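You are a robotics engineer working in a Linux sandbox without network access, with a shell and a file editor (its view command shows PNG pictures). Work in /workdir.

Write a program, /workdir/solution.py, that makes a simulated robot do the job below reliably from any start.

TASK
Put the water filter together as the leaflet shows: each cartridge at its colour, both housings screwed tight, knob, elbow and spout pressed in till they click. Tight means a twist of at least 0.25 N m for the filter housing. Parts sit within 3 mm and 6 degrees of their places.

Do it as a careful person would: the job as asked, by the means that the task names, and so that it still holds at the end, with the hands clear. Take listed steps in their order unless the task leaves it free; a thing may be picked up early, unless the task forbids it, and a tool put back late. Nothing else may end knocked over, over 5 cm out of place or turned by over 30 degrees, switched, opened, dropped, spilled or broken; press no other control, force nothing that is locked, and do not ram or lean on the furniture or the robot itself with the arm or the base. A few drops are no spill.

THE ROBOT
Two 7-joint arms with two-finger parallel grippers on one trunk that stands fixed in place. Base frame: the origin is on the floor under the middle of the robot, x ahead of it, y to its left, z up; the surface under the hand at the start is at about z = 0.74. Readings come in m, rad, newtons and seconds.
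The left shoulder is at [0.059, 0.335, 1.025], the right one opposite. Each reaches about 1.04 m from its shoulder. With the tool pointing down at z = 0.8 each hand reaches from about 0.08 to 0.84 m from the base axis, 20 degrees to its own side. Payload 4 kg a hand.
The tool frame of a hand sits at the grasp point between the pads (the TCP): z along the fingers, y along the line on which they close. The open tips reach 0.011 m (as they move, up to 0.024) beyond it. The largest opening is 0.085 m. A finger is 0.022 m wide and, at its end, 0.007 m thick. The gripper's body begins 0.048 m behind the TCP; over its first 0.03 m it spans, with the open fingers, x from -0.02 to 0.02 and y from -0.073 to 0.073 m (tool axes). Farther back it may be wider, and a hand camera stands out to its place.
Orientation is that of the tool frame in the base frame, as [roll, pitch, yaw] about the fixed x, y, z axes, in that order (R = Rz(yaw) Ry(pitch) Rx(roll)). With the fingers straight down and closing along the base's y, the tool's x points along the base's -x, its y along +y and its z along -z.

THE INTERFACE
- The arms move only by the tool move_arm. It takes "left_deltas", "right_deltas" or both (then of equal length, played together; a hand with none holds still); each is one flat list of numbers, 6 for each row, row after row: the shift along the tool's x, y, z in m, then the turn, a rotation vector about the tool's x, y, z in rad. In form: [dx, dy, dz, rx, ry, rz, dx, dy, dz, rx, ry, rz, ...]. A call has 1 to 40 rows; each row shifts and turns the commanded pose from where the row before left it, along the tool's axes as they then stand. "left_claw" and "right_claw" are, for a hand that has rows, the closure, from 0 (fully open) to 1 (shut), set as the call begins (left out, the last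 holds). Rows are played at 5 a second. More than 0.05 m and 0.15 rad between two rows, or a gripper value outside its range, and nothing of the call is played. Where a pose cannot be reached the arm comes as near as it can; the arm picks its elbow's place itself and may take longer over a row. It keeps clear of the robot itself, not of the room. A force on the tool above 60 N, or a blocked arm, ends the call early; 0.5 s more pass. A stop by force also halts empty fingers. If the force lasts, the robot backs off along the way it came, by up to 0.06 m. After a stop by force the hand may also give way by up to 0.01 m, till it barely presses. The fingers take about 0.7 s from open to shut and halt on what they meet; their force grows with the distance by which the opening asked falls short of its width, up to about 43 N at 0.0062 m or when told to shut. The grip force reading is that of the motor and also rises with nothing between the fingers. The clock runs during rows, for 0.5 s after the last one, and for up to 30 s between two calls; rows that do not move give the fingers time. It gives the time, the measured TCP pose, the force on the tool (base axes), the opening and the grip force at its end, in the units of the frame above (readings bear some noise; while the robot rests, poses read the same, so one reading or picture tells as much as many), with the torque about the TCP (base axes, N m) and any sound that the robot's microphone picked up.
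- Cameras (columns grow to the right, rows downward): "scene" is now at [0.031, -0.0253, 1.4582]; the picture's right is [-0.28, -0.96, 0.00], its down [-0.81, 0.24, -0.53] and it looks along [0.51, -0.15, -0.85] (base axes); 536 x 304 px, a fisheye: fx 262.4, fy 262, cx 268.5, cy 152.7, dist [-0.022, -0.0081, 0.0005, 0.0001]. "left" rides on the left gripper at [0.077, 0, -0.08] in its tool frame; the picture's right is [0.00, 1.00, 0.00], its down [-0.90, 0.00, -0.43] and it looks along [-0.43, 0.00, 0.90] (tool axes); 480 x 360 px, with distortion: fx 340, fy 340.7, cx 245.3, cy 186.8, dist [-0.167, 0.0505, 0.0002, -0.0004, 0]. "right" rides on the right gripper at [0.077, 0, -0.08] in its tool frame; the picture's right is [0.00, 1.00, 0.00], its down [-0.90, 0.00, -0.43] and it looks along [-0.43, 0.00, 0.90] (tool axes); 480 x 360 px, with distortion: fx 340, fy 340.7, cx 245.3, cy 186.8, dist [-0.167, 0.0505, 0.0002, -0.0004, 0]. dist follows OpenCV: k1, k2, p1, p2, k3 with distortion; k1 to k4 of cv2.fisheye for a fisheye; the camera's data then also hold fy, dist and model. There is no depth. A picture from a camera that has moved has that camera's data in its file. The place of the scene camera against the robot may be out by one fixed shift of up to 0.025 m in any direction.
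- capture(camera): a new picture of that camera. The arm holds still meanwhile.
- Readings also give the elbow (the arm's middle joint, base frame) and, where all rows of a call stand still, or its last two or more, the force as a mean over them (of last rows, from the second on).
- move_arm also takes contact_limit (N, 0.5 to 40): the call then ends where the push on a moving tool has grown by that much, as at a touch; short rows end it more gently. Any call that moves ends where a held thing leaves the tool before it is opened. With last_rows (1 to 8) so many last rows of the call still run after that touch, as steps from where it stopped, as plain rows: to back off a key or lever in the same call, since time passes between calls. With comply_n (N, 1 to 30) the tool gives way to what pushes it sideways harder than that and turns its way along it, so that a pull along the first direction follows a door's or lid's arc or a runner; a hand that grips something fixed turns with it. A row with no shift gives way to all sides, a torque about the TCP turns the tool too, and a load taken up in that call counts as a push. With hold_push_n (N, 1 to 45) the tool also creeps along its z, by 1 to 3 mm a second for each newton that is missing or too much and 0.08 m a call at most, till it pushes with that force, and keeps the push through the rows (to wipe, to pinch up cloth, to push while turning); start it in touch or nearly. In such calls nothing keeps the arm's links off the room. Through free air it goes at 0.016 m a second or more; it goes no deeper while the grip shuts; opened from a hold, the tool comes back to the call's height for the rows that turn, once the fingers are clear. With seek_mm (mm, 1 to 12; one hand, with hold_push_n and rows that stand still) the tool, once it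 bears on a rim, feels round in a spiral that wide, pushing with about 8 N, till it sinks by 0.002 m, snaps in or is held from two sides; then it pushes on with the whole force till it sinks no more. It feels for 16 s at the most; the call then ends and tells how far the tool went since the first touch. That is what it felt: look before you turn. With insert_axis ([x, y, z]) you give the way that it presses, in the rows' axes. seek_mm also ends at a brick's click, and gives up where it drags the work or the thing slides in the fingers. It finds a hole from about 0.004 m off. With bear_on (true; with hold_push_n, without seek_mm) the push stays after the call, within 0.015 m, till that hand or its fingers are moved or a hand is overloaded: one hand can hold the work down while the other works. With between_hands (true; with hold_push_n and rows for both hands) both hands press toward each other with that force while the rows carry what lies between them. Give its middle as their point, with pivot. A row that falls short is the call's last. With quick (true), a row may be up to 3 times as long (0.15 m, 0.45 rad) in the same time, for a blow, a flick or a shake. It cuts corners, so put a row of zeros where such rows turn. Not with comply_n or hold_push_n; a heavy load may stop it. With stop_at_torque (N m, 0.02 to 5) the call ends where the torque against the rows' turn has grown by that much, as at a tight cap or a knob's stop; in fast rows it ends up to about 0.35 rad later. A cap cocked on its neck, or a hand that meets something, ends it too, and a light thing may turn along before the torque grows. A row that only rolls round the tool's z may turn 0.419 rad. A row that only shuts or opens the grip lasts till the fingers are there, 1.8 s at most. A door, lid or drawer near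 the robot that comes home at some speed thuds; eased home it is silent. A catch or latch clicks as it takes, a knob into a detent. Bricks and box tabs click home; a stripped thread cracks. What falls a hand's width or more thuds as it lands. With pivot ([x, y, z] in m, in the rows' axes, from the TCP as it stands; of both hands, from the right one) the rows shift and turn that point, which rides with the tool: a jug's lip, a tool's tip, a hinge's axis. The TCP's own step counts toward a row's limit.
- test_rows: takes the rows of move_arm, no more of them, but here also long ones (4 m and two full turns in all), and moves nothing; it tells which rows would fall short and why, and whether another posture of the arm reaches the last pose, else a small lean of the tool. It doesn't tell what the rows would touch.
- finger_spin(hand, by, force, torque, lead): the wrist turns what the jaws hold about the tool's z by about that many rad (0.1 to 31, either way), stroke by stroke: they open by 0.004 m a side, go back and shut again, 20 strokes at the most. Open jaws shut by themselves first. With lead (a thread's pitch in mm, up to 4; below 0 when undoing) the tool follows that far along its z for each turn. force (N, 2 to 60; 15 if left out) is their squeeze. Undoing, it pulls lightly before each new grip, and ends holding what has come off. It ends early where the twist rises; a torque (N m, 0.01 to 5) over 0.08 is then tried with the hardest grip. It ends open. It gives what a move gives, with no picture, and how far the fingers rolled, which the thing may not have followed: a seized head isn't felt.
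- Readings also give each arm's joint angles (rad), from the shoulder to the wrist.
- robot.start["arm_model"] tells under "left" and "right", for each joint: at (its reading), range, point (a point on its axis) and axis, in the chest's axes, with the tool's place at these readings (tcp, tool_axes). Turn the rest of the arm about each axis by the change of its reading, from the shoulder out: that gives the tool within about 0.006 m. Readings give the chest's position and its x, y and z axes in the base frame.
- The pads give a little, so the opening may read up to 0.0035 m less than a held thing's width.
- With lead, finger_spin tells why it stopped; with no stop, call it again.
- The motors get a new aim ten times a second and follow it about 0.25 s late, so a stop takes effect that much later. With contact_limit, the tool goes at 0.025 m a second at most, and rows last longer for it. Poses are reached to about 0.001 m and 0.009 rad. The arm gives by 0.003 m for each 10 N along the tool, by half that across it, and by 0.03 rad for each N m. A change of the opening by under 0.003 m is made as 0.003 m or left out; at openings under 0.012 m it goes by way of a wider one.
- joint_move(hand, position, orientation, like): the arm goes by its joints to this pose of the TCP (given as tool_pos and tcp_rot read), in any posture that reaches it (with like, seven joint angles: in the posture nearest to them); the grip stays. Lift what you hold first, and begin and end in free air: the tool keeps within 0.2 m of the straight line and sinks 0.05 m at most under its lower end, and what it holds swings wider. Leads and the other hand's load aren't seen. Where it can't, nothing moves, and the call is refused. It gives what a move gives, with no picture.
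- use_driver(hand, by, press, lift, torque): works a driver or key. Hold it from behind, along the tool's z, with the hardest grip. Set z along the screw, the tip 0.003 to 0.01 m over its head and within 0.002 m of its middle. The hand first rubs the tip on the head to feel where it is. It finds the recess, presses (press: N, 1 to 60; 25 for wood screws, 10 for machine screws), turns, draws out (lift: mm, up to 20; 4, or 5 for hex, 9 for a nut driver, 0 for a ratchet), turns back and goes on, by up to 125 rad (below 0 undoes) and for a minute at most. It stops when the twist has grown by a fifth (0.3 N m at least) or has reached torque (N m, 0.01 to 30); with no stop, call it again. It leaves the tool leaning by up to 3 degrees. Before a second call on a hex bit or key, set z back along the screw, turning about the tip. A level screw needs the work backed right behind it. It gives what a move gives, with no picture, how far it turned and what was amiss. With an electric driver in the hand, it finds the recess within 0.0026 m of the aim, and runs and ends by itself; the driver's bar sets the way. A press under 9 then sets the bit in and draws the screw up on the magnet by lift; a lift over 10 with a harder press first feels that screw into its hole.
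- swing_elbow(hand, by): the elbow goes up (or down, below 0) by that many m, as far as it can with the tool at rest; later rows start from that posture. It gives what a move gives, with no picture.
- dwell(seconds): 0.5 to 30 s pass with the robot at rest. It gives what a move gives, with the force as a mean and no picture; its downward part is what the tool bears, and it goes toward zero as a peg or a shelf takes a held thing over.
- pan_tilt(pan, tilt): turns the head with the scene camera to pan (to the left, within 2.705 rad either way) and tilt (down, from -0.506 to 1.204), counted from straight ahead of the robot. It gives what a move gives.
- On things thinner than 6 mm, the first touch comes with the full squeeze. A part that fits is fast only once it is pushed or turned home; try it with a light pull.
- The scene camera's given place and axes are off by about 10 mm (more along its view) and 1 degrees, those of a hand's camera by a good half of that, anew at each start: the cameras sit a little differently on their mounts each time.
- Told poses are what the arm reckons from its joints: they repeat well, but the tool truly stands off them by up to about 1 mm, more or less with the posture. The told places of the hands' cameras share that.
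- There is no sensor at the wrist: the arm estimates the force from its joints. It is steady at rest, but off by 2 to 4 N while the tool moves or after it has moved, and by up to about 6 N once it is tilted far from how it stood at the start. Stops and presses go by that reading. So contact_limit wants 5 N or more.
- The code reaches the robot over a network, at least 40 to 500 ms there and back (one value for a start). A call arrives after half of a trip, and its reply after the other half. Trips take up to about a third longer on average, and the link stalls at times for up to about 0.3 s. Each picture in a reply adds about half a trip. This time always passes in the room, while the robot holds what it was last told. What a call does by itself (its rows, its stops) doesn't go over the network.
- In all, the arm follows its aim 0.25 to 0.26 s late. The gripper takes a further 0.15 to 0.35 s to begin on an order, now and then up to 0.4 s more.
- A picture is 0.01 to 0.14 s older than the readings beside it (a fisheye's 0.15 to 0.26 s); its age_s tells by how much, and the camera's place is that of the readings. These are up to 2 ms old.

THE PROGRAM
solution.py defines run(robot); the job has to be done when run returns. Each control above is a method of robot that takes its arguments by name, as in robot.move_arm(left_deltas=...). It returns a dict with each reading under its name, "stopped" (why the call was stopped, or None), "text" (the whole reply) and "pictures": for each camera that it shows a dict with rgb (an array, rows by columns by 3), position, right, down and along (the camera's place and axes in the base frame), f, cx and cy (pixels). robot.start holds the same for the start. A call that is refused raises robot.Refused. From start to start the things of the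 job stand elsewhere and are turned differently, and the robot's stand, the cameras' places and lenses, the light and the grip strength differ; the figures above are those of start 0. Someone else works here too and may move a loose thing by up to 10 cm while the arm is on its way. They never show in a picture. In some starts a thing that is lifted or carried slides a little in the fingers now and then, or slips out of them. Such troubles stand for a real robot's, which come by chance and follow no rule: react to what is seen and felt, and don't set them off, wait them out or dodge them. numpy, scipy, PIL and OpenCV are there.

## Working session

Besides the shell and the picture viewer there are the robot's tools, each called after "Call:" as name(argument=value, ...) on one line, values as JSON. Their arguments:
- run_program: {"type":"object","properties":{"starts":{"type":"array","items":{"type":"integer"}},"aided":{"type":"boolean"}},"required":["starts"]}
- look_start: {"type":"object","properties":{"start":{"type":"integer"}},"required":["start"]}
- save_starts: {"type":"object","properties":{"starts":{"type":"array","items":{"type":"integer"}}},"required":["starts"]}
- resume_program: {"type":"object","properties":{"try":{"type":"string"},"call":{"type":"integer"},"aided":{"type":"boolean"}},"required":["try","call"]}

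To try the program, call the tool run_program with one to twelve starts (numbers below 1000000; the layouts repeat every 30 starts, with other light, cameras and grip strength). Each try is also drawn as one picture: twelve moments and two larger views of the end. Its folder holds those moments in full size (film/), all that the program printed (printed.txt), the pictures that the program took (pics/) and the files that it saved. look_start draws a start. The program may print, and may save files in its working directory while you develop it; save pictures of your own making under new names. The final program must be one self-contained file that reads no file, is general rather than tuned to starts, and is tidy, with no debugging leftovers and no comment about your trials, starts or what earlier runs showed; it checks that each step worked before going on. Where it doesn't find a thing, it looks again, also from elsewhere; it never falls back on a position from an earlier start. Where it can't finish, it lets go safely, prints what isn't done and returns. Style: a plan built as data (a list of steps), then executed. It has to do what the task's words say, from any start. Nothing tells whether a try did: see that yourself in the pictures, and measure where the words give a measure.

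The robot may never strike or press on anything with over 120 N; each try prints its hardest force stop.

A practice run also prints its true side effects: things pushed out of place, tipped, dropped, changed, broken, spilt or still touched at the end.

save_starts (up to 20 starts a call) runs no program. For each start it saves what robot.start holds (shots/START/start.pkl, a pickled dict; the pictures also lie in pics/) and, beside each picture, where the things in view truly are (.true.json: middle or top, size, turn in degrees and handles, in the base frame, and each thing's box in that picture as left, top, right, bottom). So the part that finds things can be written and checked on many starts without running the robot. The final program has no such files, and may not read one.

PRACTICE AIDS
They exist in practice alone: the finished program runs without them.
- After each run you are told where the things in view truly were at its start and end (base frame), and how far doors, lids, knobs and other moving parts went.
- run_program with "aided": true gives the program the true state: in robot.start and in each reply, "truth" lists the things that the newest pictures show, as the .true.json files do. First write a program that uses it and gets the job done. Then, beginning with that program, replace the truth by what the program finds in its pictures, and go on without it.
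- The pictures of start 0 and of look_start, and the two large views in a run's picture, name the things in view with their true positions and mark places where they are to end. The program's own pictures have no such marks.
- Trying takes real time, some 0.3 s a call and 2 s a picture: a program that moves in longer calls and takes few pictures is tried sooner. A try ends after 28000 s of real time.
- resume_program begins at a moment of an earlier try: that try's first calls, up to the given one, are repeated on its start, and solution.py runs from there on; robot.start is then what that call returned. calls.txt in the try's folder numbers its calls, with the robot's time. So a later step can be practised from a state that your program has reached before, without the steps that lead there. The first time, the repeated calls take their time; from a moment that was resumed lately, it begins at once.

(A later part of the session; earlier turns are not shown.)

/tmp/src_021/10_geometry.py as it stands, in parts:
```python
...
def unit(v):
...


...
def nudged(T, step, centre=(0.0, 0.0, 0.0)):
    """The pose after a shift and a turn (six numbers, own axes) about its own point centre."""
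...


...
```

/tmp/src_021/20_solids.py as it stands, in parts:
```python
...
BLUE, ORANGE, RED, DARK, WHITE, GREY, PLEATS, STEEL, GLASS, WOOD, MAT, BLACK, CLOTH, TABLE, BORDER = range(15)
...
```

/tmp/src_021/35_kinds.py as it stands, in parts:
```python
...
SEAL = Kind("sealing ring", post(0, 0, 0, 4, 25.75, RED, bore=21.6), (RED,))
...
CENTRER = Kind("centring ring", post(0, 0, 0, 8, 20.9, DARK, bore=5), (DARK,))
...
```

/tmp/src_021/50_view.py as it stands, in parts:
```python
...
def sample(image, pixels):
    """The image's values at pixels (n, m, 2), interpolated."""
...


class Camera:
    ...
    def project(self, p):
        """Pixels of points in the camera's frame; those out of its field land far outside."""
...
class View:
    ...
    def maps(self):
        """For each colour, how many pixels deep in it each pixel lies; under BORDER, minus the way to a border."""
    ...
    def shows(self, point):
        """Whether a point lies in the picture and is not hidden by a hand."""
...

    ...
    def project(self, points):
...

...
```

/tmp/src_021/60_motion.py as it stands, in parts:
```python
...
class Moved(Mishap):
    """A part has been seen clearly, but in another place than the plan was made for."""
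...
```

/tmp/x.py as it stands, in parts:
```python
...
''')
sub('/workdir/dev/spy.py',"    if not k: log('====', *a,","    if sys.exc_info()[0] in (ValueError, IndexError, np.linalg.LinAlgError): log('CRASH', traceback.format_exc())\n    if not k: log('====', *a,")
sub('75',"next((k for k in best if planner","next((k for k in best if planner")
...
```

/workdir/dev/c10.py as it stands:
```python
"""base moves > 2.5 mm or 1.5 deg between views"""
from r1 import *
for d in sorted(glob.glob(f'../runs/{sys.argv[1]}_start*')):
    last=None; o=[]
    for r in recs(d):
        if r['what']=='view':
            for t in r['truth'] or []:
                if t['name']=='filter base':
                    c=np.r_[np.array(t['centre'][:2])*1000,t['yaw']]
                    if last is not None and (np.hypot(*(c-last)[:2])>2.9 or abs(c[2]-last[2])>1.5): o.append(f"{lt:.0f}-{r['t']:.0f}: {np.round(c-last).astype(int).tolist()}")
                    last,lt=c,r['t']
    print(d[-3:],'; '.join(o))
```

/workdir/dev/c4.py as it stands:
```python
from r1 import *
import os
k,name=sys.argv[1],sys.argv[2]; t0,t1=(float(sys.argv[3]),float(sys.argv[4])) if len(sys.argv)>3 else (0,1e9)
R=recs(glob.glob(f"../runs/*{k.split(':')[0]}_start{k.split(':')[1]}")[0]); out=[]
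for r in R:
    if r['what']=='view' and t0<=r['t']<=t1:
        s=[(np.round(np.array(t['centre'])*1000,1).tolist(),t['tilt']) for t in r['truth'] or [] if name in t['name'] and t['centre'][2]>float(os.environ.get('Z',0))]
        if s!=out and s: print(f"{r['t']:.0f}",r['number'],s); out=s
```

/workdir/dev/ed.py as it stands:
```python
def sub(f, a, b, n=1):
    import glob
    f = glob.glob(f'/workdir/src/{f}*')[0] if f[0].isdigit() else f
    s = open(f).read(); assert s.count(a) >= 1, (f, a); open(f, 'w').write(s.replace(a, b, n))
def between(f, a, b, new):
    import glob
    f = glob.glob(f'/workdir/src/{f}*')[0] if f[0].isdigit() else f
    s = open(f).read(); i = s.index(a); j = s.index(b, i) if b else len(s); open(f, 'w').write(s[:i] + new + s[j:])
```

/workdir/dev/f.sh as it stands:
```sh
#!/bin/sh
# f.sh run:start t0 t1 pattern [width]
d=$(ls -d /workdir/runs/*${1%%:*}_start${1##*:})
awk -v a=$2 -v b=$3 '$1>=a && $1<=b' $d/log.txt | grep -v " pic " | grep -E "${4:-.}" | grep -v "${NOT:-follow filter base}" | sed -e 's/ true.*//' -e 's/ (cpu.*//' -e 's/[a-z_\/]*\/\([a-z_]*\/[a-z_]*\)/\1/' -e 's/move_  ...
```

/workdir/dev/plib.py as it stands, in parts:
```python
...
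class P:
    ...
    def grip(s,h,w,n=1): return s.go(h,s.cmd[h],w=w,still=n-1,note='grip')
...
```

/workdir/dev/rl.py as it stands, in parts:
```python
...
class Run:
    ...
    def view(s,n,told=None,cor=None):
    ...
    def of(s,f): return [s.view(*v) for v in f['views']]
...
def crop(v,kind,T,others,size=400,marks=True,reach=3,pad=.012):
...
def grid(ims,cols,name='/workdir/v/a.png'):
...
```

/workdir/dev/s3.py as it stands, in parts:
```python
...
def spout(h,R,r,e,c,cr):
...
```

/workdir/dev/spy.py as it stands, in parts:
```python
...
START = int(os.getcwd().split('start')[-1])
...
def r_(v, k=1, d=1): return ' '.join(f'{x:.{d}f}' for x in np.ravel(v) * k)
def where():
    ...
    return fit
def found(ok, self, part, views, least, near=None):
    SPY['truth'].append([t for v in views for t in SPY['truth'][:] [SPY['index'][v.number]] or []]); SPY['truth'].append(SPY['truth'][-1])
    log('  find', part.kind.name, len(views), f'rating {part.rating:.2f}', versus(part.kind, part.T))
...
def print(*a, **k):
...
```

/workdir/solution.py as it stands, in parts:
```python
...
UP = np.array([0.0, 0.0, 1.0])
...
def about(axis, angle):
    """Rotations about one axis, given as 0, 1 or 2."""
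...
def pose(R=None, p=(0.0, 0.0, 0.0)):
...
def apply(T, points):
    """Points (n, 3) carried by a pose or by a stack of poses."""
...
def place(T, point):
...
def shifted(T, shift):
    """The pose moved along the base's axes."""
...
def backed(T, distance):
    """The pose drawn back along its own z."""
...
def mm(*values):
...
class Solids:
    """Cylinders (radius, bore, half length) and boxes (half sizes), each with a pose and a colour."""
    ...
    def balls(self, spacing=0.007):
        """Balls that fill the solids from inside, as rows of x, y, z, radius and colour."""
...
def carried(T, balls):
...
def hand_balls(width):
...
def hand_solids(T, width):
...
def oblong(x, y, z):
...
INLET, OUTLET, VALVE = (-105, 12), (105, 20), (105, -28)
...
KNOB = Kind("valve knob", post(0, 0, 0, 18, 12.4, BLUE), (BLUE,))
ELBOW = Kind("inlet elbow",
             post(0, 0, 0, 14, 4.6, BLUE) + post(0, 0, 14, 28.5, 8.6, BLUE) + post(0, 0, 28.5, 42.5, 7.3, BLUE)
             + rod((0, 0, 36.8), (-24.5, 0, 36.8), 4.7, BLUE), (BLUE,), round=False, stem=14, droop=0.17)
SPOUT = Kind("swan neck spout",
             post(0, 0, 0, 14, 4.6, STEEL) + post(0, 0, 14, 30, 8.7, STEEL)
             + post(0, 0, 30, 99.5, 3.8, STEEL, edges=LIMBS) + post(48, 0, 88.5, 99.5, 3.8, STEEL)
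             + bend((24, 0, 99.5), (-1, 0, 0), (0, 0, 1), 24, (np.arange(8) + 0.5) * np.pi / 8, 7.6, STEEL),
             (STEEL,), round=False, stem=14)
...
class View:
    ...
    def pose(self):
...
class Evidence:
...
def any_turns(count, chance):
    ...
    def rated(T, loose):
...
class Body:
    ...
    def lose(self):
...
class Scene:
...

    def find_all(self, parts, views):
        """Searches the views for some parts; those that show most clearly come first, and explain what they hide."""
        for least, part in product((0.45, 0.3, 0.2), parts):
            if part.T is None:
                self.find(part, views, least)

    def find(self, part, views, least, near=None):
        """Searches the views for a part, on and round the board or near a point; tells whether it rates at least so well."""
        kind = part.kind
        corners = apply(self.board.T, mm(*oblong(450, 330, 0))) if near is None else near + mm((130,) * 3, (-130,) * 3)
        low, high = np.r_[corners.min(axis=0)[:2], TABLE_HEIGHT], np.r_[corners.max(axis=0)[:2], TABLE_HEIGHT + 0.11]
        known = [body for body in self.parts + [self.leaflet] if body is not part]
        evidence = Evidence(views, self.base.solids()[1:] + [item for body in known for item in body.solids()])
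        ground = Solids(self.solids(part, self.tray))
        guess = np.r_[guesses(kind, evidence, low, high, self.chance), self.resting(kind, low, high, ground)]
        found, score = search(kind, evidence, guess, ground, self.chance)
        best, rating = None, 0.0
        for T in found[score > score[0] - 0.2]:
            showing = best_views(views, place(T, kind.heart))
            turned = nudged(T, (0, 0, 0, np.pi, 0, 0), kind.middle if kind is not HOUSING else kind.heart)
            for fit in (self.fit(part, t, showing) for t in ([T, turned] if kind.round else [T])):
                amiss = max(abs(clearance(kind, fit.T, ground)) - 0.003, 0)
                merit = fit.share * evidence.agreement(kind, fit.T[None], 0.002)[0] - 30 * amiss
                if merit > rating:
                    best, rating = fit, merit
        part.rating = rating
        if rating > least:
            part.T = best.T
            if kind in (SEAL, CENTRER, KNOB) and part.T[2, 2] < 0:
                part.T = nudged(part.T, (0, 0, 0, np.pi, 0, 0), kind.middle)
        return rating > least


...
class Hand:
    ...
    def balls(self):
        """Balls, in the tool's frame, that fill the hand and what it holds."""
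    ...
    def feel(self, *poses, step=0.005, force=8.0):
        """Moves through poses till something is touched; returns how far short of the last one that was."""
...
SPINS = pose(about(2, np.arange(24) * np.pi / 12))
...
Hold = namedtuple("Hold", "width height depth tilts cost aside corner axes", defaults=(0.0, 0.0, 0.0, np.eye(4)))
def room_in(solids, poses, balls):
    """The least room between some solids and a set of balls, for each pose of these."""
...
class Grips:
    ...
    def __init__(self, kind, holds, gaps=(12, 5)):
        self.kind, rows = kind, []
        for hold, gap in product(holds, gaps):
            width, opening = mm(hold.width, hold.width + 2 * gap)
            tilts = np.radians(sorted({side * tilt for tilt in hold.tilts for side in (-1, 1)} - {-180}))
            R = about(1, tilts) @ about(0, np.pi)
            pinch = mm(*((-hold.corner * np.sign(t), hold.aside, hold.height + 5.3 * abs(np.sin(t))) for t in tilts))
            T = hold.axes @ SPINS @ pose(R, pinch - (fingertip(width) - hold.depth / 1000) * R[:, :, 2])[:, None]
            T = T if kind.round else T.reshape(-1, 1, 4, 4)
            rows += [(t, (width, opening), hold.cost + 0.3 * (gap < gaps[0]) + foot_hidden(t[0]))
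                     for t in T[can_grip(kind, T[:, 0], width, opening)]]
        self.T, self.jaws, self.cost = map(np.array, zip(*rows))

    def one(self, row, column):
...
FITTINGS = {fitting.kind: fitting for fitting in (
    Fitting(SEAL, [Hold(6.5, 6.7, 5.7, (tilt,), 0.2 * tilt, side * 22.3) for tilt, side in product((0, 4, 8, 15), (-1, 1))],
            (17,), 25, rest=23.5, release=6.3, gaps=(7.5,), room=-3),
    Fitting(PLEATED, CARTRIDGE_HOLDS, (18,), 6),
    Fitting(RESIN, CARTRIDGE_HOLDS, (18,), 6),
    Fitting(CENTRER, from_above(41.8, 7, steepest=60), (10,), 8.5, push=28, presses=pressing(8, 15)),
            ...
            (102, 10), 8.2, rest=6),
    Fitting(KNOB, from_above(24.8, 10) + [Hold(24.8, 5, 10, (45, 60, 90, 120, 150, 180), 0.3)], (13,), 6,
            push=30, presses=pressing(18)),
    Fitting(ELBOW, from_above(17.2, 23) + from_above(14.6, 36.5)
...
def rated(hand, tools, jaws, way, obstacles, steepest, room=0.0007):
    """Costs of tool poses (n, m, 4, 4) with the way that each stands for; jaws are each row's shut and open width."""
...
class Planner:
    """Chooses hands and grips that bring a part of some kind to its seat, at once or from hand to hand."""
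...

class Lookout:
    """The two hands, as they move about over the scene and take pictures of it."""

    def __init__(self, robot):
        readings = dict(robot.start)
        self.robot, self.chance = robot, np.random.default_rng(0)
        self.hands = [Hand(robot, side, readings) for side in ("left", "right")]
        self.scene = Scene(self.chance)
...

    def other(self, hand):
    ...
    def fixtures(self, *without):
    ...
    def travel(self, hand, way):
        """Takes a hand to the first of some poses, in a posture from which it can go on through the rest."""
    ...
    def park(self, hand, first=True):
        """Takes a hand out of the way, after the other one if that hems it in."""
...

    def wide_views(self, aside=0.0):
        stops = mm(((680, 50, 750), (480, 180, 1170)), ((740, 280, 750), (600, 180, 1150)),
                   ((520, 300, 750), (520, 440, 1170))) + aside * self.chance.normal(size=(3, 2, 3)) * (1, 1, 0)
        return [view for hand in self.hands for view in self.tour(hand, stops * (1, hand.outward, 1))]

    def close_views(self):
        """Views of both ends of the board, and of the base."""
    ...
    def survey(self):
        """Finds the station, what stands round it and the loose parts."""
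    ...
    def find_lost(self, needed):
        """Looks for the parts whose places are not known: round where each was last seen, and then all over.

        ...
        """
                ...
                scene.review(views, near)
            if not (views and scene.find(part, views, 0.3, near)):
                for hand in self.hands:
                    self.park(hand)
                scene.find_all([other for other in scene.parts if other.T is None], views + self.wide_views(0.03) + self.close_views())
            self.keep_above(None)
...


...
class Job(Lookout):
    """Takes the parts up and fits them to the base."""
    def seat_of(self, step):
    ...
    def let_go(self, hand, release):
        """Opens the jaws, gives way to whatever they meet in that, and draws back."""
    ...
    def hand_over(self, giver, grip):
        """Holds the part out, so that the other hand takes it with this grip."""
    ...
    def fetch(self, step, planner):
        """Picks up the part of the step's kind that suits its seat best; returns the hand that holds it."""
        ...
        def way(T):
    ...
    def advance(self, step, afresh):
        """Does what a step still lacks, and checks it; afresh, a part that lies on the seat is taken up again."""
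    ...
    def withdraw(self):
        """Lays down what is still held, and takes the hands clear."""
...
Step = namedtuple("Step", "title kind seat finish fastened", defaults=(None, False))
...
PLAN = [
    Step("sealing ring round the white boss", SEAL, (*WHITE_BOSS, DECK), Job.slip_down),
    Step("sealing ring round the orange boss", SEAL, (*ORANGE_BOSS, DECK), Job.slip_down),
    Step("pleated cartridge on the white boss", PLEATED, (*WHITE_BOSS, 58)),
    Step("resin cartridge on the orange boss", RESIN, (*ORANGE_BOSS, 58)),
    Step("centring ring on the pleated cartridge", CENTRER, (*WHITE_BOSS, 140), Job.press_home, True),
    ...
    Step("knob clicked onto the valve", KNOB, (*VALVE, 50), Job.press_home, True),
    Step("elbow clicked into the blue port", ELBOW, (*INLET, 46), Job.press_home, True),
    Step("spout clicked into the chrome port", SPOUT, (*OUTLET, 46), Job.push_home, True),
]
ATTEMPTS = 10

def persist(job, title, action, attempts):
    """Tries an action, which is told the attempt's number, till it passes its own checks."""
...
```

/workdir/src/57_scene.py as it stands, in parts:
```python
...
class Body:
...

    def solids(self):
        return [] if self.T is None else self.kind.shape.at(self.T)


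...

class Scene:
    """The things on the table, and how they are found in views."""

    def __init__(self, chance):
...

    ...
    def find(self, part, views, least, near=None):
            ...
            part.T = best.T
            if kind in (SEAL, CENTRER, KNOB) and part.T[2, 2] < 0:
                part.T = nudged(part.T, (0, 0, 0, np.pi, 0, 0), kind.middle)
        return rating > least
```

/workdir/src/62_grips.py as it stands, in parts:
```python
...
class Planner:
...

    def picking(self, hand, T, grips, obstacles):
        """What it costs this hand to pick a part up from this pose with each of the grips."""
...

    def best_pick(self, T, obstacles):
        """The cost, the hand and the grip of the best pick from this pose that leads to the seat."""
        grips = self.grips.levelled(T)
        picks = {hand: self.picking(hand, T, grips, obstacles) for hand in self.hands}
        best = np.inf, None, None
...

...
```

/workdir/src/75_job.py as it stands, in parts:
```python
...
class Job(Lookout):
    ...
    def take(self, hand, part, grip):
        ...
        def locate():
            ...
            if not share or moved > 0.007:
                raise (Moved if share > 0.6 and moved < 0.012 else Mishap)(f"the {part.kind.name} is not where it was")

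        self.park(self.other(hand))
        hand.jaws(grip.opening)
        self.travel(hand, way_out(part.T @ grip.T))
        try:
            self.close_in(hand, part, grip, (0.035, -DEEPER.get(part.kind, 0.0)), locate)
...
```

```bash
cd /workdir/dev; export OMP_NUM_THREADS=1 OPENBLAS_NUM_THREADS=1; cp -r ../src /tmp/src_022; cat ../build.sh; python3 - <<'E'
from ed import *
sub('80', '''    Step("elbow clicked into the blue port", ELBOW, (*INLET, 46), Job.press_home, True),
    Step("spout clicked into the chrome port", SPOUT, (*OUTLET, 46), Job.push_home, True),
''', '''    Step("spout clicked into the chrome port", SPOUT, (*OUTLET, 46), Job.push_home, True),
    Step("elbow clicked into the blue port", ELBOW, (*INLET, 46), Job.press_home, True),
''')
between('57', "    def find_all(", "        low, high = np.r_[corners", '''    def find_all(self, parts, views):
        """Searches the views for some parts; those that show most clearly come first, and explain what they hide."""
        board, table = apply(self.board.T, mm(*oblong(450, 330, 0))), mm((280, -800, 0), (1050, 800, 0))
        for (least, corners), part in product([(0.45, board), (0.3, board), (0.4, table), (0.2, board)], parts):
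            if part.T is None:
                self.find(part, views, least, corners)

    def find(self, part, views, least, corners):
        """Searches the views for a part, between the corners of a region; tells whether it rates at least so well."""
        kind = part.kind
''')
sub('70', "scene.find(part, views, 0.3, near)):", "scene.find(part, views, 0.3, near + mm((130,) * 3, (-130,) * 3))):")
sub('70', "                scene.find_all([other for other in scene.parts if other.T is None], views + self.wide_views(0.03) + self.close_views())",
"""                views += self.wide_views(0.03, np.r_[OVERVIEW, OUTSKIRTS]) + self.close_views()
                scene.find_all([other for other in scene.parts if other.T is None], views)""")
between('70', "    def wide_views(", "        return [view for hand in self.hands for view in self.tour", '''    def wide_views(self, aside, stops=OVERVIEW):
        stops = stops + aside * self.chance.normal(size=stops.shape) * (1, 1, 0)
''')
sub('70', "\n\nclass Lookout:", '''
# Pairs of a target and an eye for the left hand's camera; the right one's are their mirror images.
OVERVIEW = mm(((680, 50, 750), (480, 180, 1170)), ((740, 280, 750), (600, 180, 1150)), ((520, 300, 750), (520, 440, 1170)))
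OUTSKIRTS = mm(((480, 620, 750), (460, 540, 1150)), ((720, 620, 750), (560, 420, 1130)), ((880, 500, 750), (620, 480, 1130)),
               ((940, 180, 750), (660, 220, 1130)))


class Lookout:''')
sub('62', "            T = hold.axes @ SPINS @ pose(R, pinch", "            turns = SPINS @ hold.axes if kind.round else hold.axes @ SPINS\n            T = turns @ pose(R, pinch")
sub('62', "Hold(24.8, 5, 10, (45, 60, 90, 120, 150, 180), 0.3)], (13,), 6,\n            push=30", """Hold(24.8, 5, 10, (45, 60, 90, 120, 150, 180), 0.3),
                                          Hold(18, 4, 8, (0,), 1.5, axes=pose(about(0, np.pi / 2), mm(0, 0, 9)))], (13,), 6,
            push=30""")
sub('/workdir/dev/spy.py', "least, near=None):", "least, corners):")
E
cat > sab.py <<'E'


# staged mishaps: START % 1000 // 30 picks the scenario
def lay(job, hand, spot, lying, drop):
    part = hand.part; n = 3000
    R = any_turns(n, job.chance) @ about(0, lying) @ any_turns(n, job.chance)
    spots = spot + job.chance.normal(size=(n, 3)) * (0.015, 0.015, 0)
    T = pose(R, spots - R @ part.kind.middle)
    low = np.minimum(*((apply(T, b[:, :3])[..., 2] - b[:, 3]).min(axis=1) for b in (part.kind.balls, carried(hand.grip.T, hand.balls()))))
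    T = shifted(T, (spot[2] + drop - low)[:, None] * UP); way = lambda t: [shifted(t, 0.08 * UP), t, backed(t, 0.075)]
    cost = rated(hand, (T @ hand.grip.T)[None], [hand.grip[1:]], way, job.fixtures(part), 2.2, 0.0)[0] - 100 * low
    assert np.isfinite(cost.min()), 'no pose'
    tool = T[cost.argmin()] @ hand.grip.T; seen = part.middle
    job.park(job.other(hand)); job.travel(hand, way(tool)); hand.feel(tool); job.let_go(hand, 0.02); part.lose(); return seen
def staged(robot):
    job = Job(robot); job.survey(); k, how = SCENES[START]; step = PLAN[k]; board = job.scene.board.T
    planner = Planner(job.hands, FITTINGS[step.kind], job.seat_of(step))
    persist(job, 'fetch', lambda a: (job.find_lost(step.kind), job.fetch(step, planner)), 4); hand = next(h for h in job.hands if h.part); part = hand.part
    if how == 'flip':
        grips = FITTINGS[KNOB].grips; giver = Solids(hand_solids(hand.grip.T, 0.035))
        row = next(r for r in range(len(grips.T)) if grips.T[r, 0, 2, 2] > 0.99)
        col = room_in(giver, grips.T[row], hand_balls(0.049)).argmax(); job.hand_over(hand, grips.one(row, col))
        lay(job, job.other(hand), place(board, mm(40, -110, 12)), np.pi, 0.002)
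    elif how == 'far':
        seen = lay(job, hand, mm(760, 560 * hand.outward, 740), np.pi / 2, 0.002); part.last_seen = seen
    elif how == 'side':
        lay(job, hand, place(board, mm(40, -110, 12)), np.pi / 2, 0.002)
    else:
        lay(job, hand, place(board, mm(*how[:2], 12)), how[2], 0.12)
    print('staged', how)
    ok = persist(job, step.title, lambda attempt: job.advance(step, attempt % 3 == 2), TRIES); print('result', ok)
    persist(job, "hands clear", lambda attempt: job.withdraw(), 3)
plain_run = staged
E
cp sab.py /tmp/x.py; cat >> /tmp/x.py <<'E'
SCENES = {283: (8, 'flip'), 284: (8, 'far')}; TRIES = 2
E
cd ..; ./build.sh dev /tmp/x.py; python3 - <<'E'
import os; os.makedirs('/tmp/dry_start1',exist_ok=True); os.chdir('/tmp/dry_start1')
g={}; exec(open('/workdir/solution.py').read(),g); G=g['FITTINGS'][g['KNOB']].grips
import numpy as np
for T,j,c in zip(G.T,G.jaws,G.cost): print(j, round(c,2), T[0,:3,2].round(2), T[0,:3,1].round(2)) if j[0]<.02 or T[0,2,2]>.99 else 0
E
```

```text
#!/bin/sh
cd /workdir
if [ -n "$1" ]; then cat src/*.py dev/spy.py $2 > solution.py; else cat src/*.py > solution.py; fi
python3 -c "import ast;ast.parse(open('solution.py').read())" && wc -l solution.py
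2395 solution.py
[0.0248 0.0488] 0.3 [-0. -0.  1.] [ 0. -1. -0.]
[0.0248 0.0348] 0.6 [-0. -0.  1.] [ 0. -1. -0.]
[0.018 0.042] 1.5 [ 0.  1. -0.] [ 0. -0. -1.]
[0.018 0.028] 1.8 [ 0.  1. -0.] [ 0. -0. -1.]
```

Call:
run_program(starts=[283,284], aided=true)

```text
start 283: the program ran to its end; ended at 447 s after 182 calls; force stops 0; side effects: none; picture: runs/023_start283/film.png
truly, at the start (base frame, m): sealing ring middle [0.749, -0.315, 0.761], turned 90.0 degrees; pleated cartridge middle [0.674, -0.249, 0.798], turned -151.0 degrees; centring ring middle [0.822, -0.392, 0.744], turned 103.0 degrees; sealing ring middle [0.749, -0.23, 0.761], turned 90.0 degrees; resin cartridge middle [0.616, -0.303, 0.798], turned -72.0 degrees; centring ring middle [0.557, -0.298, 0.756], turned -77.0 degrees; filter housing middle [0.574, 0.115, 0.808], turned 90.0 degrees; filter housing middle [0.532, 0.19, 0.776], turned 55.0 degrees; swan neck spout middle [0.674, 0.15, 0.817], turned 90.0 degrees; inlet elbow middle [0.825, 0.115, 0.748], turned 127.0 degrees; valve knob middle [0.723, 0.214, 0.762], turned 58.0 degrees; water filter leaflet middle [0.394, -0.06, 0.873], turned 90.0 degrees; filter base middle [0.639, -0.06, 0.784], turned 90.0 degrees; teal t-shirt middle [0.543, -0.528, 0.776], its own corners (two of the hem, then the upper outer ends) [[0.539, -0.449, 0.745], [0.547, -0.521, 0.745], [0.445, -0.577, 0.745], [0.62, -0.473, 0.745]], the middle of its top edge [0.52, -0.612, 0.749], 21% lying open; ironing tray middle [0.534, -0.525, 0.755], turned 180.0 degrees; filter parts board middle [0.659, -0.06, 0.754], turned 90.0 degrees
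truly, at the end (base frame, m): pleated cartridge middle [0.674, -0.249, 0.798], turned -151.0 degrees; centring ring middle [0.822, -0.392, 0.744], turned 103.0 degrees; sealing ring middle [0.749, -0.23, 0.761], turned 90.0 degrees; resin cartridge middle [0.616, -0.303, 0.798], turned -72.0 degrees; centring ring middle [0.557, -0.298, 0.756], turned -77.0 degrees; filter housing middle [0.575, 0.114, 0.808], turned 90.0 degrees; filter housing middle [0.531, 0.189, 0.776], turned 56.0 degrees; swan neck spout middle [0.672, 0.152, 0.816], turned 96.0 degrees; inlet elbow middle [0.825, 0.115, 0.748], turned 127.0 degrees; valve knob middle [0.746, -0.132, 0.762], turned 59.0 degrees; teal t-shirt middle [0.543, -0.528, 0.776], its own corners (two of the hem, then the upper outer ends) [[0.539, -0.449, 0.745], [0.547, -0.521, 0.745], [0.445, -0.577, 0.745], [0.62, -0.473, 0.745]], the middle of its top edge [0.52, -0.612, 0.749], 21% lying open; ironing tray middle [0.534, -0.525, 0.755], turned 180.0 degrees
fetch: the valve knob is not where it was
staged flip
knob clicked onto the valve: the valve knob did not go in
knob clicked onto the valve: the valve knob did not go in
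result False
end 446.4 calls 182 pics 43 cpu 84

start 284: the program ran to its end; ended at 476 s after 166 calls; force stops 0; side effects: filter knob on the floor; picture: runs/023_start284/film.png
truly, at the start (base frame, m): sealing ring middle [0.749, -0.265, 0.761], turned 90.0 degrees; pleated cartridge middle [0.65, -0.208, 0.798], turned -65.0 degrees; centring ring middle [0.562, -0.301, 0.756], turned -173.0 degrees; sealing ring middle [0.749, -0.18, 0.761], turned 90.0 degrees; resin cartridge middle [0.639, -0.301, 0.798], turned -35.0 degrees; centring ring middle [0.801, 0.05, 0.755], turned 44.0 degrees; filter housing middle [0.568, 0.175, 0.777], turned 149.0 degrees; filter housing middle [0.545, 0.281, 0.776], turned 161.0 degrees; swan neck spout middle [0.674, 0.2, 0.817], turned 90.0 degrees; inlet elbow middle [0.754, 0.172, 0.776], turned 90.0 degrees; valve knob middle [0.718, 0.242, 0.762], turned 12.0 degrees; water filter leaflet middle [0.395, -0.014, 0.873], turned 90.0 degrees; filter base middle [0.639, -0.01, 0.784], turned 90.0 degrees; filter parts board middle [0.659, -0.01, 0.754], turned 90.0 degrees; teal t-shirt middle [0.543, -0.478, 0.776], its own corners (two of the hem, then the upper outer ends) [[0.539, -0.399, 0.745], [0.547, -0.471, 0.745], [0.445, -0.527, 0.745], [0.62, -0.423, 0.745]], the middle of its top edge [0.52, -0.562, 0.749], 21% lying open
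truly, at the end (base frame, m): sealing ring middle [0.749, -0.265, 0.761], turned 90.0 degrees; pleated cartridge middle [0.65, -0.208, 0.798], turned -65.0 degrees; centring ring middle [0.562, -0.301, 0.756], turned -173.0 degrees; sealing ring middle [0.749, -0.18, 0.761], turned 90.0 degrees; resin cartridge middle [0.639, -0.301, 0.798], turned -35.0 degrees; centring ring middle [0.801, 0.05, 0.755], turned 44.0 degrees; filter housing middle [0.568, 0.175, 0.777], turned 149.0 degrees; filter housing middle [0.545, 0.281, 0.776], turned 161.0 degrees; swan neck spout middle [0.674, 0.201, 0.817], turned 90.0 degrees; valve knob middle [0.074, 0.905, 0.012], turned -4.0 degrees; teal t-shirt middle [0.543, -0.478, 0.776], its own corners (two of the hem, then the upper outer ends) [[0.539, -0.399, 0.745], [0.547, -0.471, 0.745], [0.445, -0.527, 0.745], [0.62, -0.423, 0.745]], the middle of its top edge [0.52, -0.562, 0.749], 21% lying open; ironing tray middle [0.534, -0.475, 0.755], turned 180.0 degrees
staged far
knob clicked onto the valve: the valve knob was not found
knob clicked onto the valve: the valve knob was not found
result False
end 475.4 calls 166 pics 69 cpu 98
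```

```bash
cd /workdir/dev; export OMP_NUM_THREADS=1 OPENBLAS_NUM_THREADS=1
./f.sh 023:283 150 450 "knob|====" 170 | head -30; python3 c4.py 023:283 knob 100 3000 | tr '\n' ' '; echo; ./f.sh 023:284 150 260 "lay|let_go|knob|====" 150 | head -20;  python3 c4.py 023:284 knob 100 3000 | tr '\n' ' '
```

```text
 172.0 find valve knob 3 rating 0.60 ERR -0.2 0.4 0.2 tilt 0.0/0
 181.7 valve knob locate [22] share 0.98 n 45 moved 0.1 0.1 -0.1 0.1deg ERR -0.1 0.5 0.1 tilt 0.1/0
 185.8 valve knob locate [22, 23] share 0.85 n 96 moved 0.0 0.1 -0.2 0.1deg ERR -0.0 0.5 -0.1 tilt 0.2/0
 213.9 valve knob mg [24, 25] share 0.65 n 81 moved -1.5 0.3 0.3 5.6deg ERR -2.0 1.5 0.1 tilt 80.9/84
 218.4 valve knob mg [26, 27] share 0.59 n 77 moved -0.1 -0.2 0.5 2.9deg ERR -2.1 1.5 0.6 tilt 79.1/84
 259.9 ==== staged flip
 283.4 find valve knob 3 rating 0.45 ERR -0.4 0.5 1.7 tilt 0.0/180
 291.6 valve knob locate [31] share 0.86 n 30 moved -0.7 0.4 0.2 0.1deg ERR -1.1 0.9 1.9 tilt 0.1/180
 295.4 valve knob locate [31, 32] share 0.75 n 75 moved 0.3 0.2 0.9 0.1deg ERR -0.8 1.1 2.8 tilt 0.2/180
 308.8 valve knob mg [33, 34] share 0.62 n 58 moved -1.4 0.0 -1.6 2.7deg ERR -1.9 0.6 1.8 tilt 2.5/180
 313.1 valve knob mg [35, 36] share 0.62 n 56 moved 0.1 -0.5 0.1 5.6deg ERR -0.7 0.9 1.9 tilt 5.7/177
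 316.2 valve knob mg [37, 38] share 0.56 n 55 moved 0.2 0.5 0.6 1.8deg ERR -1.5 0.6 1.3 tilt 1.8/175
 354.9 ==== knob clicked onto the valve: the valve knob did not go in
 375.4 valve knob mg [39, 40] share 0.77 n 67 moved 0.5 -0.5 0.4 4.2deg ERR -0.5 -0.0 1.9 tilt 2.1/177
 379.7 valve knob mg [41, 42] share 0.63 n 57 moved -0.6 -0.0 -0.5 0.8deg ERR -0.5 0.4 2.5 tilt 1.0/179
 418.3 ==== knob clicked onto the valve: the valve knob did not go in
 418.3 ==== result False
 442.5 valve knob set_down [43] share 0.96 n 43 moved -2.1 -0.9 2.4 17.6deg ERR -3.3 -0.3 2.2 tilt 17.6/180
105 16 [([723.0, 214.0, 762.0], 0)] 148 18 [([624.0, 213.0, 762.0], 0)] 214 24 [([594.0, 142.0, 1007.0], 84)] 263 28 [([704.0, -49.0, 762.0], 180)] 309 33 [([667.0, 45.0, 850.0], 180)] 313 35 [([667.0, 44.0, 814.0], 177)] 316 37 [([667.0, 45.0, 815.0], 175)] 375 39 [([667.0, 45.0, 851.0], 177)] 380 41 [([667.0, 45.0, 816.0], 179)] 380 42 [([667.0, 45.0, 815.0], 179)] 442 43 [([746.0, -132.0, 762.0], 180)] 
 151.0 # 41 feel L 8 c8 | p 252.2 -79.0 39.7 | F 0.7 -0.2 -0.3 | w 49.2 g0 
 154.5 # 43 slide L 4 | p 251.9 -78.3 130.0 | F 0.3 -0.5 -1.0 | w 25.2 g47 
 157.2 # 44 travel/swing L joint | p 289.3 -100.8 97.4 | F -2.6 -0.8 -0.8 | w 25.2 g46 
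 161.5 # 45 travel/swing L joint | p 450.4 38.7 247.2 | F 1.9 3.2 -1.4 | w 25.2 g47 
 165.7 # 46 travel/swing L joint | p 604.1 -107.5 173.8 | F -0.5 1.3 2.3 | w 25.2 g47 
 169.7 # 47 feel L 16 c8 | p 603.4 -108.3 95.2 | F -1.5 2.3 1.8 | w 25.2 g46 
 171.0 # 48 let_go/jaws L 1 left_claw=0.47 | p 603.3 -108.1 95.1 | F -1.6 2.3 2.0 | w 45.2 g0 HEARD thud, thud
 171.9 # 49 lay/let_go L 1 | p 603.3 -108.1 95.1 | F -1.5 2.2 2.0 | w 45.2 g0 HEARD thud
 173.8 # 50 feel L 5 c8 | p 609.5 -84.3 95.5 | F -0.5 0.3 -1.3 | w 45.2 g0 
 174.9 # 51 slide L 2 | p 622.3 -35.3 95.6 | F 0.9 1.8 -1.4 | w 45.2 g0 
 174.9 ==== staged far
 203.4 find valve knob 3 rating 0.03 no truth
103 16 [([718.0, 242.0, 762.0], 0)] 182 19 [([74.0, 905.0, 12.0], 90)] 
```

```bash
cd /workdir/dev; export OMP_NUM_THREADS=1 OPENBLAS_NUM_THREADS=1; python3 - <<'E'
from rl import *
R=Run('023:283'); ims=[]
for n in (19,20,22,23,24,25,28,29,30,31,32,43):
    v=R.view(n); t=[t for t in v.truth if 'knob' in t['name']]
    if not t: continue
    T=pose(p=np.array(t[0]['centre'])-0.01*UP); ims.append(crop(v,KNOB,T,[],size=260,marks=False,pad=.004))
grid(ims,6)
E
sed -n 1,110p ../src/50_view.py
```

```text
# ---------------------------------------------------------------- pictures

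FINEST = 0.0004
# A weighting of red, green and blue that is higher on each colour than on what lies around it.
EDGE_CUES = {BLUE: (-1.0, 0.0, 1.0), ORANGE: (1.0, 0.0, -1.0), RED: (1.0, -1.0, 0.0), WOOD: (1.0, 0.0, -1.0),
             DARK: (-0.33, -0.34, -0.33), BLACK: (-0.33, -0.34, -0.33), WHITE: (0.33, 0.34, 0.33),
             MAT: (-1.0, 0.2, 0.3)}
NO_CONTRAST = {BLUE: (), ORANGE: (WOOD, RED), RED: (ORANGE,), WOOD: (ORANGE, RED), DARK: (BLACK, PLEATS, STEEL),
               BLACK: (DARK, PLEATS, STEEL), WHITE: (TABLE, STEEL), MAT: (DARK, BLACK, BLUE, PLEATS, STEEL)}


def sample(image, pixels):
    """The image's values at pixels (n, m, 2), interpolated."""
    return cv2.remap(image, pixels.astype(np.float32), None, cv2.INTER_LINEAR, borderMode=cv2.BORDER_REPLICATE)


class Camera:
    """A lens, and the error of its mount as far as it has been measured."""

    def __init__(self, picture):
        self.focal = np.array([picture["f"], picture["fy"]])
        self.centre = np.array([picture["cx"], picture["cy"]])
        self.dist, self.fisheye = np.array(picture["dist"], float), picture["model"] == "fisheye"
        self.shape = picture["rgb"].shape[:2]
        self.correction = np.eye(4)

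    def project(self, p):
        """Pixels of points in the camera's frame; those out of its field land far outside."""
        z = np.maximum(p[..., 2], 1e-4)
        x, y = p[..., 0] / z, p[..., 1] / z
        r2 = x * x + y * y
        if self.fisheye:
            r = np.sqrt(r2) + 1e-9
            t = np.arctan(r)
            gain = t * np.polyval(np.r_[self.dist[::-1], 1.0], t * t) / r
            x, y = x * gain, y * gain
        else:
            k1, k2, p1, p2, k3 = self.dist
            r2 = np.minimum(r2, 1.6)
            gain = 1 + r2 * (k1 + r2 * (k2 + r2 * k3))
            x, y = (x * gain + 2 * p1 * x * y + p2 * (r2 + 2 * x * x),
                    y * gain + 2 * p2 * x * y + p1 * (r2 + 2 * y * y))
        pixels = np.stack([x, y], axis=-1) * self.focal + self.centre
        return np.where(p[..., 2:] > 0.01, np.clip(pixels, -2000, 2000), -2000.0)

    def rays(self, pixels):
        K = np.array([[self.focal[0], 0, self.centre[0]], [0, self.focal[1], self.centre[1]], [0, 0, 1]])
        undistort = cv2.fisheye.undistortPoints if self.fisheye else cv2.undistortPoints
        flat = undistort(np.asarray(pixels, float).reshape(-1, 1, 2), K, self.dist)[:, 0]
        return unit(np.c_[flat, np.ones(len(flat))])

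    def inside(self, pixels, border=0):
        return np.all((pixels >= border) & (pixels <= np.array(self.shape[::-1]) - 1 - border), axis=-1)


class View:
    """One picture, with the place that it was taken from and the hands that may hide part of it."""

    def __init__(self, camera, picture, tool=None, hands=()):
        self.camera, self.tool, self.hands = camera, tool, list(hands)
        axes = np.column_stack([picture["right"], picture["down"], picture["along"]])
        self.told = pose(Rotation.from_matrix(axes).as_matrix(), picture["position"])
        self.rgb = cv2.GaussianBlur(picture["rgb"].astype(np.float32), (0, 0), 0.6)

    @cached_property
    def maps(self):
        """For each colour, how many pixels deep in it each pixel lies; under BORDER, minus the way to a border."""
        grey = self.rgb.mean(axis=2)
        plain = np.ptp(self.rgb, axis=2) < 0.3 * grey + 5
        rgb = self.rgb / self.rgb[plain & (grey >= np.percentile(grey[plain], 70))].mean(axis=0)
        light = rgb.mean(axis=2)
        r, g, b = np.moveaxis(rgb / (3 * light[..., None] + 0.1), 2, 0)
        plain = (r - b < 0.09) & (b - r < 0.07)
        span = int(np.clip(0.03 * self.camera.focal[0] / (self.eye[2] - TABLE_HEIGHT), 15, 60)) | 1
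        around = cv2.medianBlur(np.clip(160 * light[::4, ::4], 1, 255).astype(np.uint8), span) / 160
        contrast = light / cv2.resize(around, light.shape[::-1])
        grain = cv2.blur(np.abs(light - cv2.blur(light, (5, 5))), (7, 7)) / (light + 0.1)
        grainy = grain > 1.2 * np.median(grain) + 0.008
        smooth = np.clip(200 * np.sqrt(cv2.GaussianBlur(rgb, (0, 0), 0.8)), 0, 255).astype(np.uint8)
        masks = {BLUE: (b - r > 0.09) & (b - g > 0.05), ORANGE: (r - b > 0.22) & (g - b > 0.07),
                 RED: (r - g > 0.13) & (g - b < 0.085), CLOTH: (g - r > 0.13) & (b - g < 0.05),
                 WOOD: (r - b > 0.055) & (r - b < 0.24), TABLE: np.abs(r - b) < 0.055,
                 DARK: plain & (contrast < 0.83) & (light < 0.6), WHITE: plain & (contrast > 1.12) & (light > 0.7),
                 BLACK: plain & (light < 0.93 * cv2.morphologyEx(light, cv2.MORPH_CLOSE, np.ones((7, 7)))),
                 PLEATS: plain & (grainy | (contrast < 0.88)), STEEL: plain & (grainy | (np.abs(contrast - 1) > 0.12)),
                 BORDER: cv2.Canny(smooth, 10, 22, L2gradient=True) > 0}
        maps = np.zeros((BORDER + 1,) + light.shape, np.int8)
        for colour, mask in masks.items():
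            within, without = (cv2.distanceTransform(m.astype(np.uint8), cv2.DIST_L2, 3) for m in (mask, ~mask))
            maps[colour] = np.clip(np.rint(within - without), -127, 127)
        return maps

    def shows(self, point):
        """Whether a point lies in the picture and is not hidden by a hand."""
        pixel = self.project(point)
        return bool(self.camera.inside(pixel, 8)) and not self.fingers[int(pixel[1]), int(pixel[0])]

    @cached_property
    def fingers(self):
        return self.cover(self.hands)

    def cover(self, solids):
        """The pixels that these solids take up."""
        mask, things = np.zeros(self.camera.shape, np.uint8), Solids(solids)
        a = np.arange(12) * np.pi / 6
        drum = np.array([(np.cos(t), np.sin(t), z) for t in a for z in (-1, 0, 1)])
        crate = np.array(list(product((-1, -0.5, 0, 0.5, 1), repeat=3)))
        for T, half, box, colour in zip(things.T, things.half, things.box, things.colour):
            pixels = self.project(apply(T, (crate if box else drum) * (half + 0.001)))
            pixels = pixels[self.camera.inside(pixels, -300)]
```

View /workdir/v/a.png

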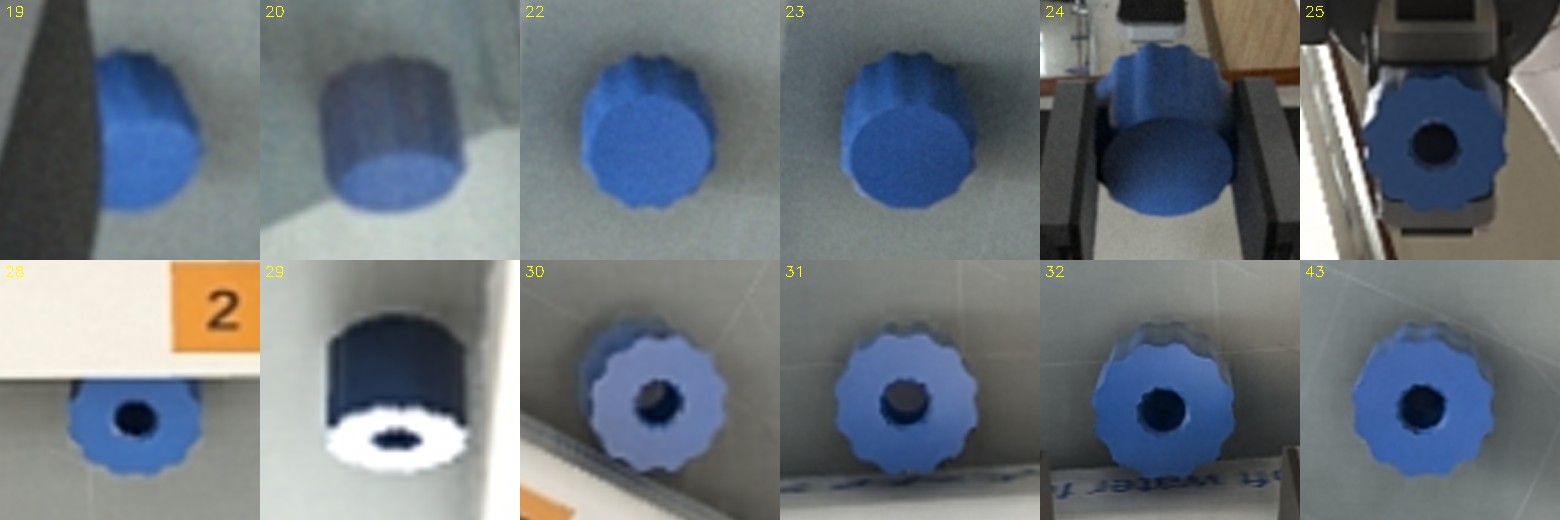

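```bash
cd /workdir/dev; export OMP_NUM_THREADS=1 OPENBLAS_NUM_THREADS=1; python3 - <<'E'
from ed import *
between('57', "            if kind in (SEAL, CENTRER, KNOB) and part.T[2, 2] < 0:", "        return rating > least", '''            if kind in (SEAL, CENTRER, KNOB) and part.T[2, 2] < 0:
                part.turn_over()
            if kind is KNOB and socket_on_top(part.T, views):
                part.turn_over()
''')
sub('57', "    def solids(self):\n        return [] if", '''    def turn_over(self):
        self.T = nudged(self.T, (0, 0, 0, np.pi, 0, 0), self.kind.middle)

    def solids(self):
        return [] if''')
sub('57', "\n\nclass Scene:", '''

def socket_on_top(T, views):
    """Whether a knob at this pose shows its dark socket in what is taken for its top, or none in its foot."""
    votes = 0.0
    for view, (height, outward) in product(views, ((0.0, -1), (0.019, 1))):
        centre = place(T, height * UP)
        facing = outward * T[:3, 2] @ unit(view.eye - centre)
        circles = view.project(centre + mm(2.5, 7.5)[:, None, None] * (T @ SPINS)[:, :3, 0])
        if facing > 0.3 and view.shows(centre) and np.mean(sample(1.0 * (view.maps[BLUE] > 0), circles)[1]) > 0.8:
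            inner, outer = sample(view.rgb, circles)[..., 2]
            votes += facing * outward * (1 if inner.min() < 0.55 * np.median(outer) else -1)
    return votes > 0


class Scene:''')
sub('75', '''f"the {part.kind.name} is not where it was")

        self.park''', '''f"the {part.kind.name} is not where it was")
            if part.kind is KNOB and socket_on_top(part.T, views):
                part.turn_over()
                raise Moved("the knob lies the other way round")

        self.park''')
E
cat > c22.py <<'E'
from rl import *
def ratios(T,views):
    out=[]
    for view,(h,o) in product(views,((0.0,-1),(0.019,1))):
        c=place(T,h*UP); f=o*T[:3,2]@unit(view.eye-c); C=view.project(c+mm(2.5,7.5)[:,None,None]*(T@SPINS)[:,:3,0])
        if f>.3 and view.shows(c) and np.mean(sample(1.0*(view.maps[BLUE]>0),C)[1])>.8:
            i,u=sample(view.rgb,C)[...,2]; out.append(round(float(i.min()/np.median(u)),2))
    return out
A=[]
for run in sys.argv[1:]:
  for d in sorted(glob.glob(f'../runs/{run}_start*')):
    R=Run(run+':'+d.split('start')[-1])
    T=next(T for n,T in R.scene['parts'] if 'knob' in n); V=[R.view(n) for n in R.views if R.views[n]['n']<=R.scene['n']]
    r=ratios(T,V); A+=r
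    if socket_on_top(T,V) or min(r,default=0)<.65: print(d[-3:],'survey',socket_on_top(T,V),r)
    for f in R.follows:
        if 'knob' in f['kind'] and ('locate' in f['where'] or 'set_down' in f['where']) and f['share']>.3:
            V=R.of(f); r=ratios(f['out'],V); A+=r
            if socket_on_top(f['out'],V) or min(r,default=1)<.7: print(d[-3:],[v.number for v in V],socket_on_top(f['out'],V),r)
print(len(A),np.percentile(A,[0,1,5,50]))
E
(python3 c22.py 020 023 > /tmp/a.txt 2>&1 & python3 c22.py 021 022 > /tmp/b.txt 2>&1; wait); cat /tmp/a.txt /tmp/b.txt
```

```text
283 [31] True [0.3]
283 [31, 32] True [0.3, 0.23]
283 [43] True [0.19]
118 [0.19   0.2419 0.8985 0.99  ]
162 [0.88   0.8983 0.9605 1.    ]
```

```bash
cd /workdir/dev; export OMP_NUM_THREADS=1 OPENBLAS_NUM_THREADS=1; python3 - <<'E'
from ed import *
between('62', "    def picking(", "    def best_pick(", '''    def picking(self, hand, T, grips, obstacles, patience=np.inf):
        """What it costs this hand to pick a part up from this pose with each grip that has not failed more often than so."""
        tools = T @ grips.T
        cost = rated(hand, tools, grips.jaws, self.fitting.way_out, obstacles, 1.1, 0.0)
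        failures = sum(np.exp(-2 * np.sum(((tools - tool) * (1, 1, 1, 40)) ** 2, axis=(-1, -2))) for tool in hand.shunned)
        return np.where(failures > patience, np.inf, cost + 3 * failures + grips.cost[:, None] + 2 * tools[..., 2, 1] ** 2)

''')
sub('62', "picks = {hand: self.picking(hand, T, grips, obstacles) for", "picks = {hand: self.picking(hand, T, grips, obstacles, 1.5) for")
E
python3 c14.py inlet 022 | cut -c1-150; python3 c14.py swan 022 | cut -c1-150; python3 c13.py 022 | cut -c1-150 | tail -20; python3 c10.py 022 | cut -c1-150
```

```text
274 m-2.0 m-1.7 I-0.5 I+1.8 | final 1.0
275 m+0.6 m+0.0 m-0.2 I+1.9 I+0.3 | final 0.0
276  | final 
278 m+5.8 m+6.1 I-1.3 I-1.5 I-0.0 I-2.7 I+0.4 I-0.9 I-2.3 | final 3.0
283 m-1.4 m-0.5 m+2.5 m+0.9 I+2.0 I+1.8 | final -2.0
284 m-1.0 m-0.4 I-0.8 I-0.9 m-0.8 m-0.3 I+0.0 I+1.3 | final 1.0
285 m+0.7 m+1.4 I-1.2 I-0.0 | final -1.0
289 m+0.8 m-1.9 I+1.1 I+2.3 I+3.0 | final 2.0
295 m+1.9 m+2.1 I+1.6 I+2.5 | final -2.0
297 m-3.5 m+1.7 m+2.7 I-2.9 I-1.5 I-2.2 I+1.5 | final 4.0
274 m-0.2 m-0.4 m-0.6 T-0.0 I-1.2 I+0.5 | final 1.0
275 m+0.7 m-0.3 T+0.1 I-0.4 I+0.6 | final 0.0
276  | final 
278 m+0.4 m-0.1 m-0.2 T-0.2 I+0.8 I-1.7 | final 0.0
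283 m-17.1 m-16.1 T+0.4 T+0.9 I+0.4 I+0.9 | final 0.0
284 m-12.5 m-12.7 T+0.6 T+0.7 I+0.7 I+0.3 | final 0.0
285 m-0.5 m-2.5 m-2.4 T-1.2 I+0.7 I+1.0 | final 0.0
289 m-1.4 m-3.3 m-1.2 m-1.5 T+0.4 I+0.8 I+0.0 | final -1.0
295 m+0.2 m-0.9 T-0.7 I+0.3 I+0.8 | final -1.0
297 m-1.0 m+0.7 T+0.7 I-1.2 I-1.1 | final 2.0
274 
275 
276 
278 
283 
284 
285 
289 
295 
297 
```

```bash
cd /workdir/dev; for k in 278 284; do t=$(grep "==== elbow.*not home" ../runs/022_start$k/log.txt | awk '{print int($1)}'); echo "-- $k"; ./f.sh 022:$k $((t-200)) $((t+90)) "swivel/shut|swivel [LR]|press_home/push|====" 110 | grep -v "F [^|]* [0-9]\.[0-9] | w 0" | awk '{print $1,$4,$5,$6,$9,$10,$11,$16,$NF}' | tail -14 | tr '\n' ';'; echo; done
```

```text
-- 278
1397.5 swivel/shut L 1 p -108.2 11.5 0.7 g51;1399.0 press_home/swivel L 4 -108.2 11.2 102.7 -1.9 g51;1457.9 swivel/shut L 1 p -108.5 10.8 -0.3 g51;1459.3 press_home/swivel L 3 -108.5 10.8 103.7 -1.3 g52;1516.5 swivel/shut L 1 p -107.1 10.4 0.1 g51;1517.8 press_home/swivel L 3 -107.3 10.5 102.7 -0.9 g51;1542.2 clicked into the the inlet elbow  home;1583.1 swivel/shut L 1 p -108.2 11.2 1.2 g51;1584.2 press_home/swivel L 2 -108.3 11.1 102.9 -1.7 g50;
-- 284
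1113.8 housing screwed over cartridge    cartridge;1192.0 knob clicked onto     valve;1295.9 clicked into the the inlet elbow  home;
```

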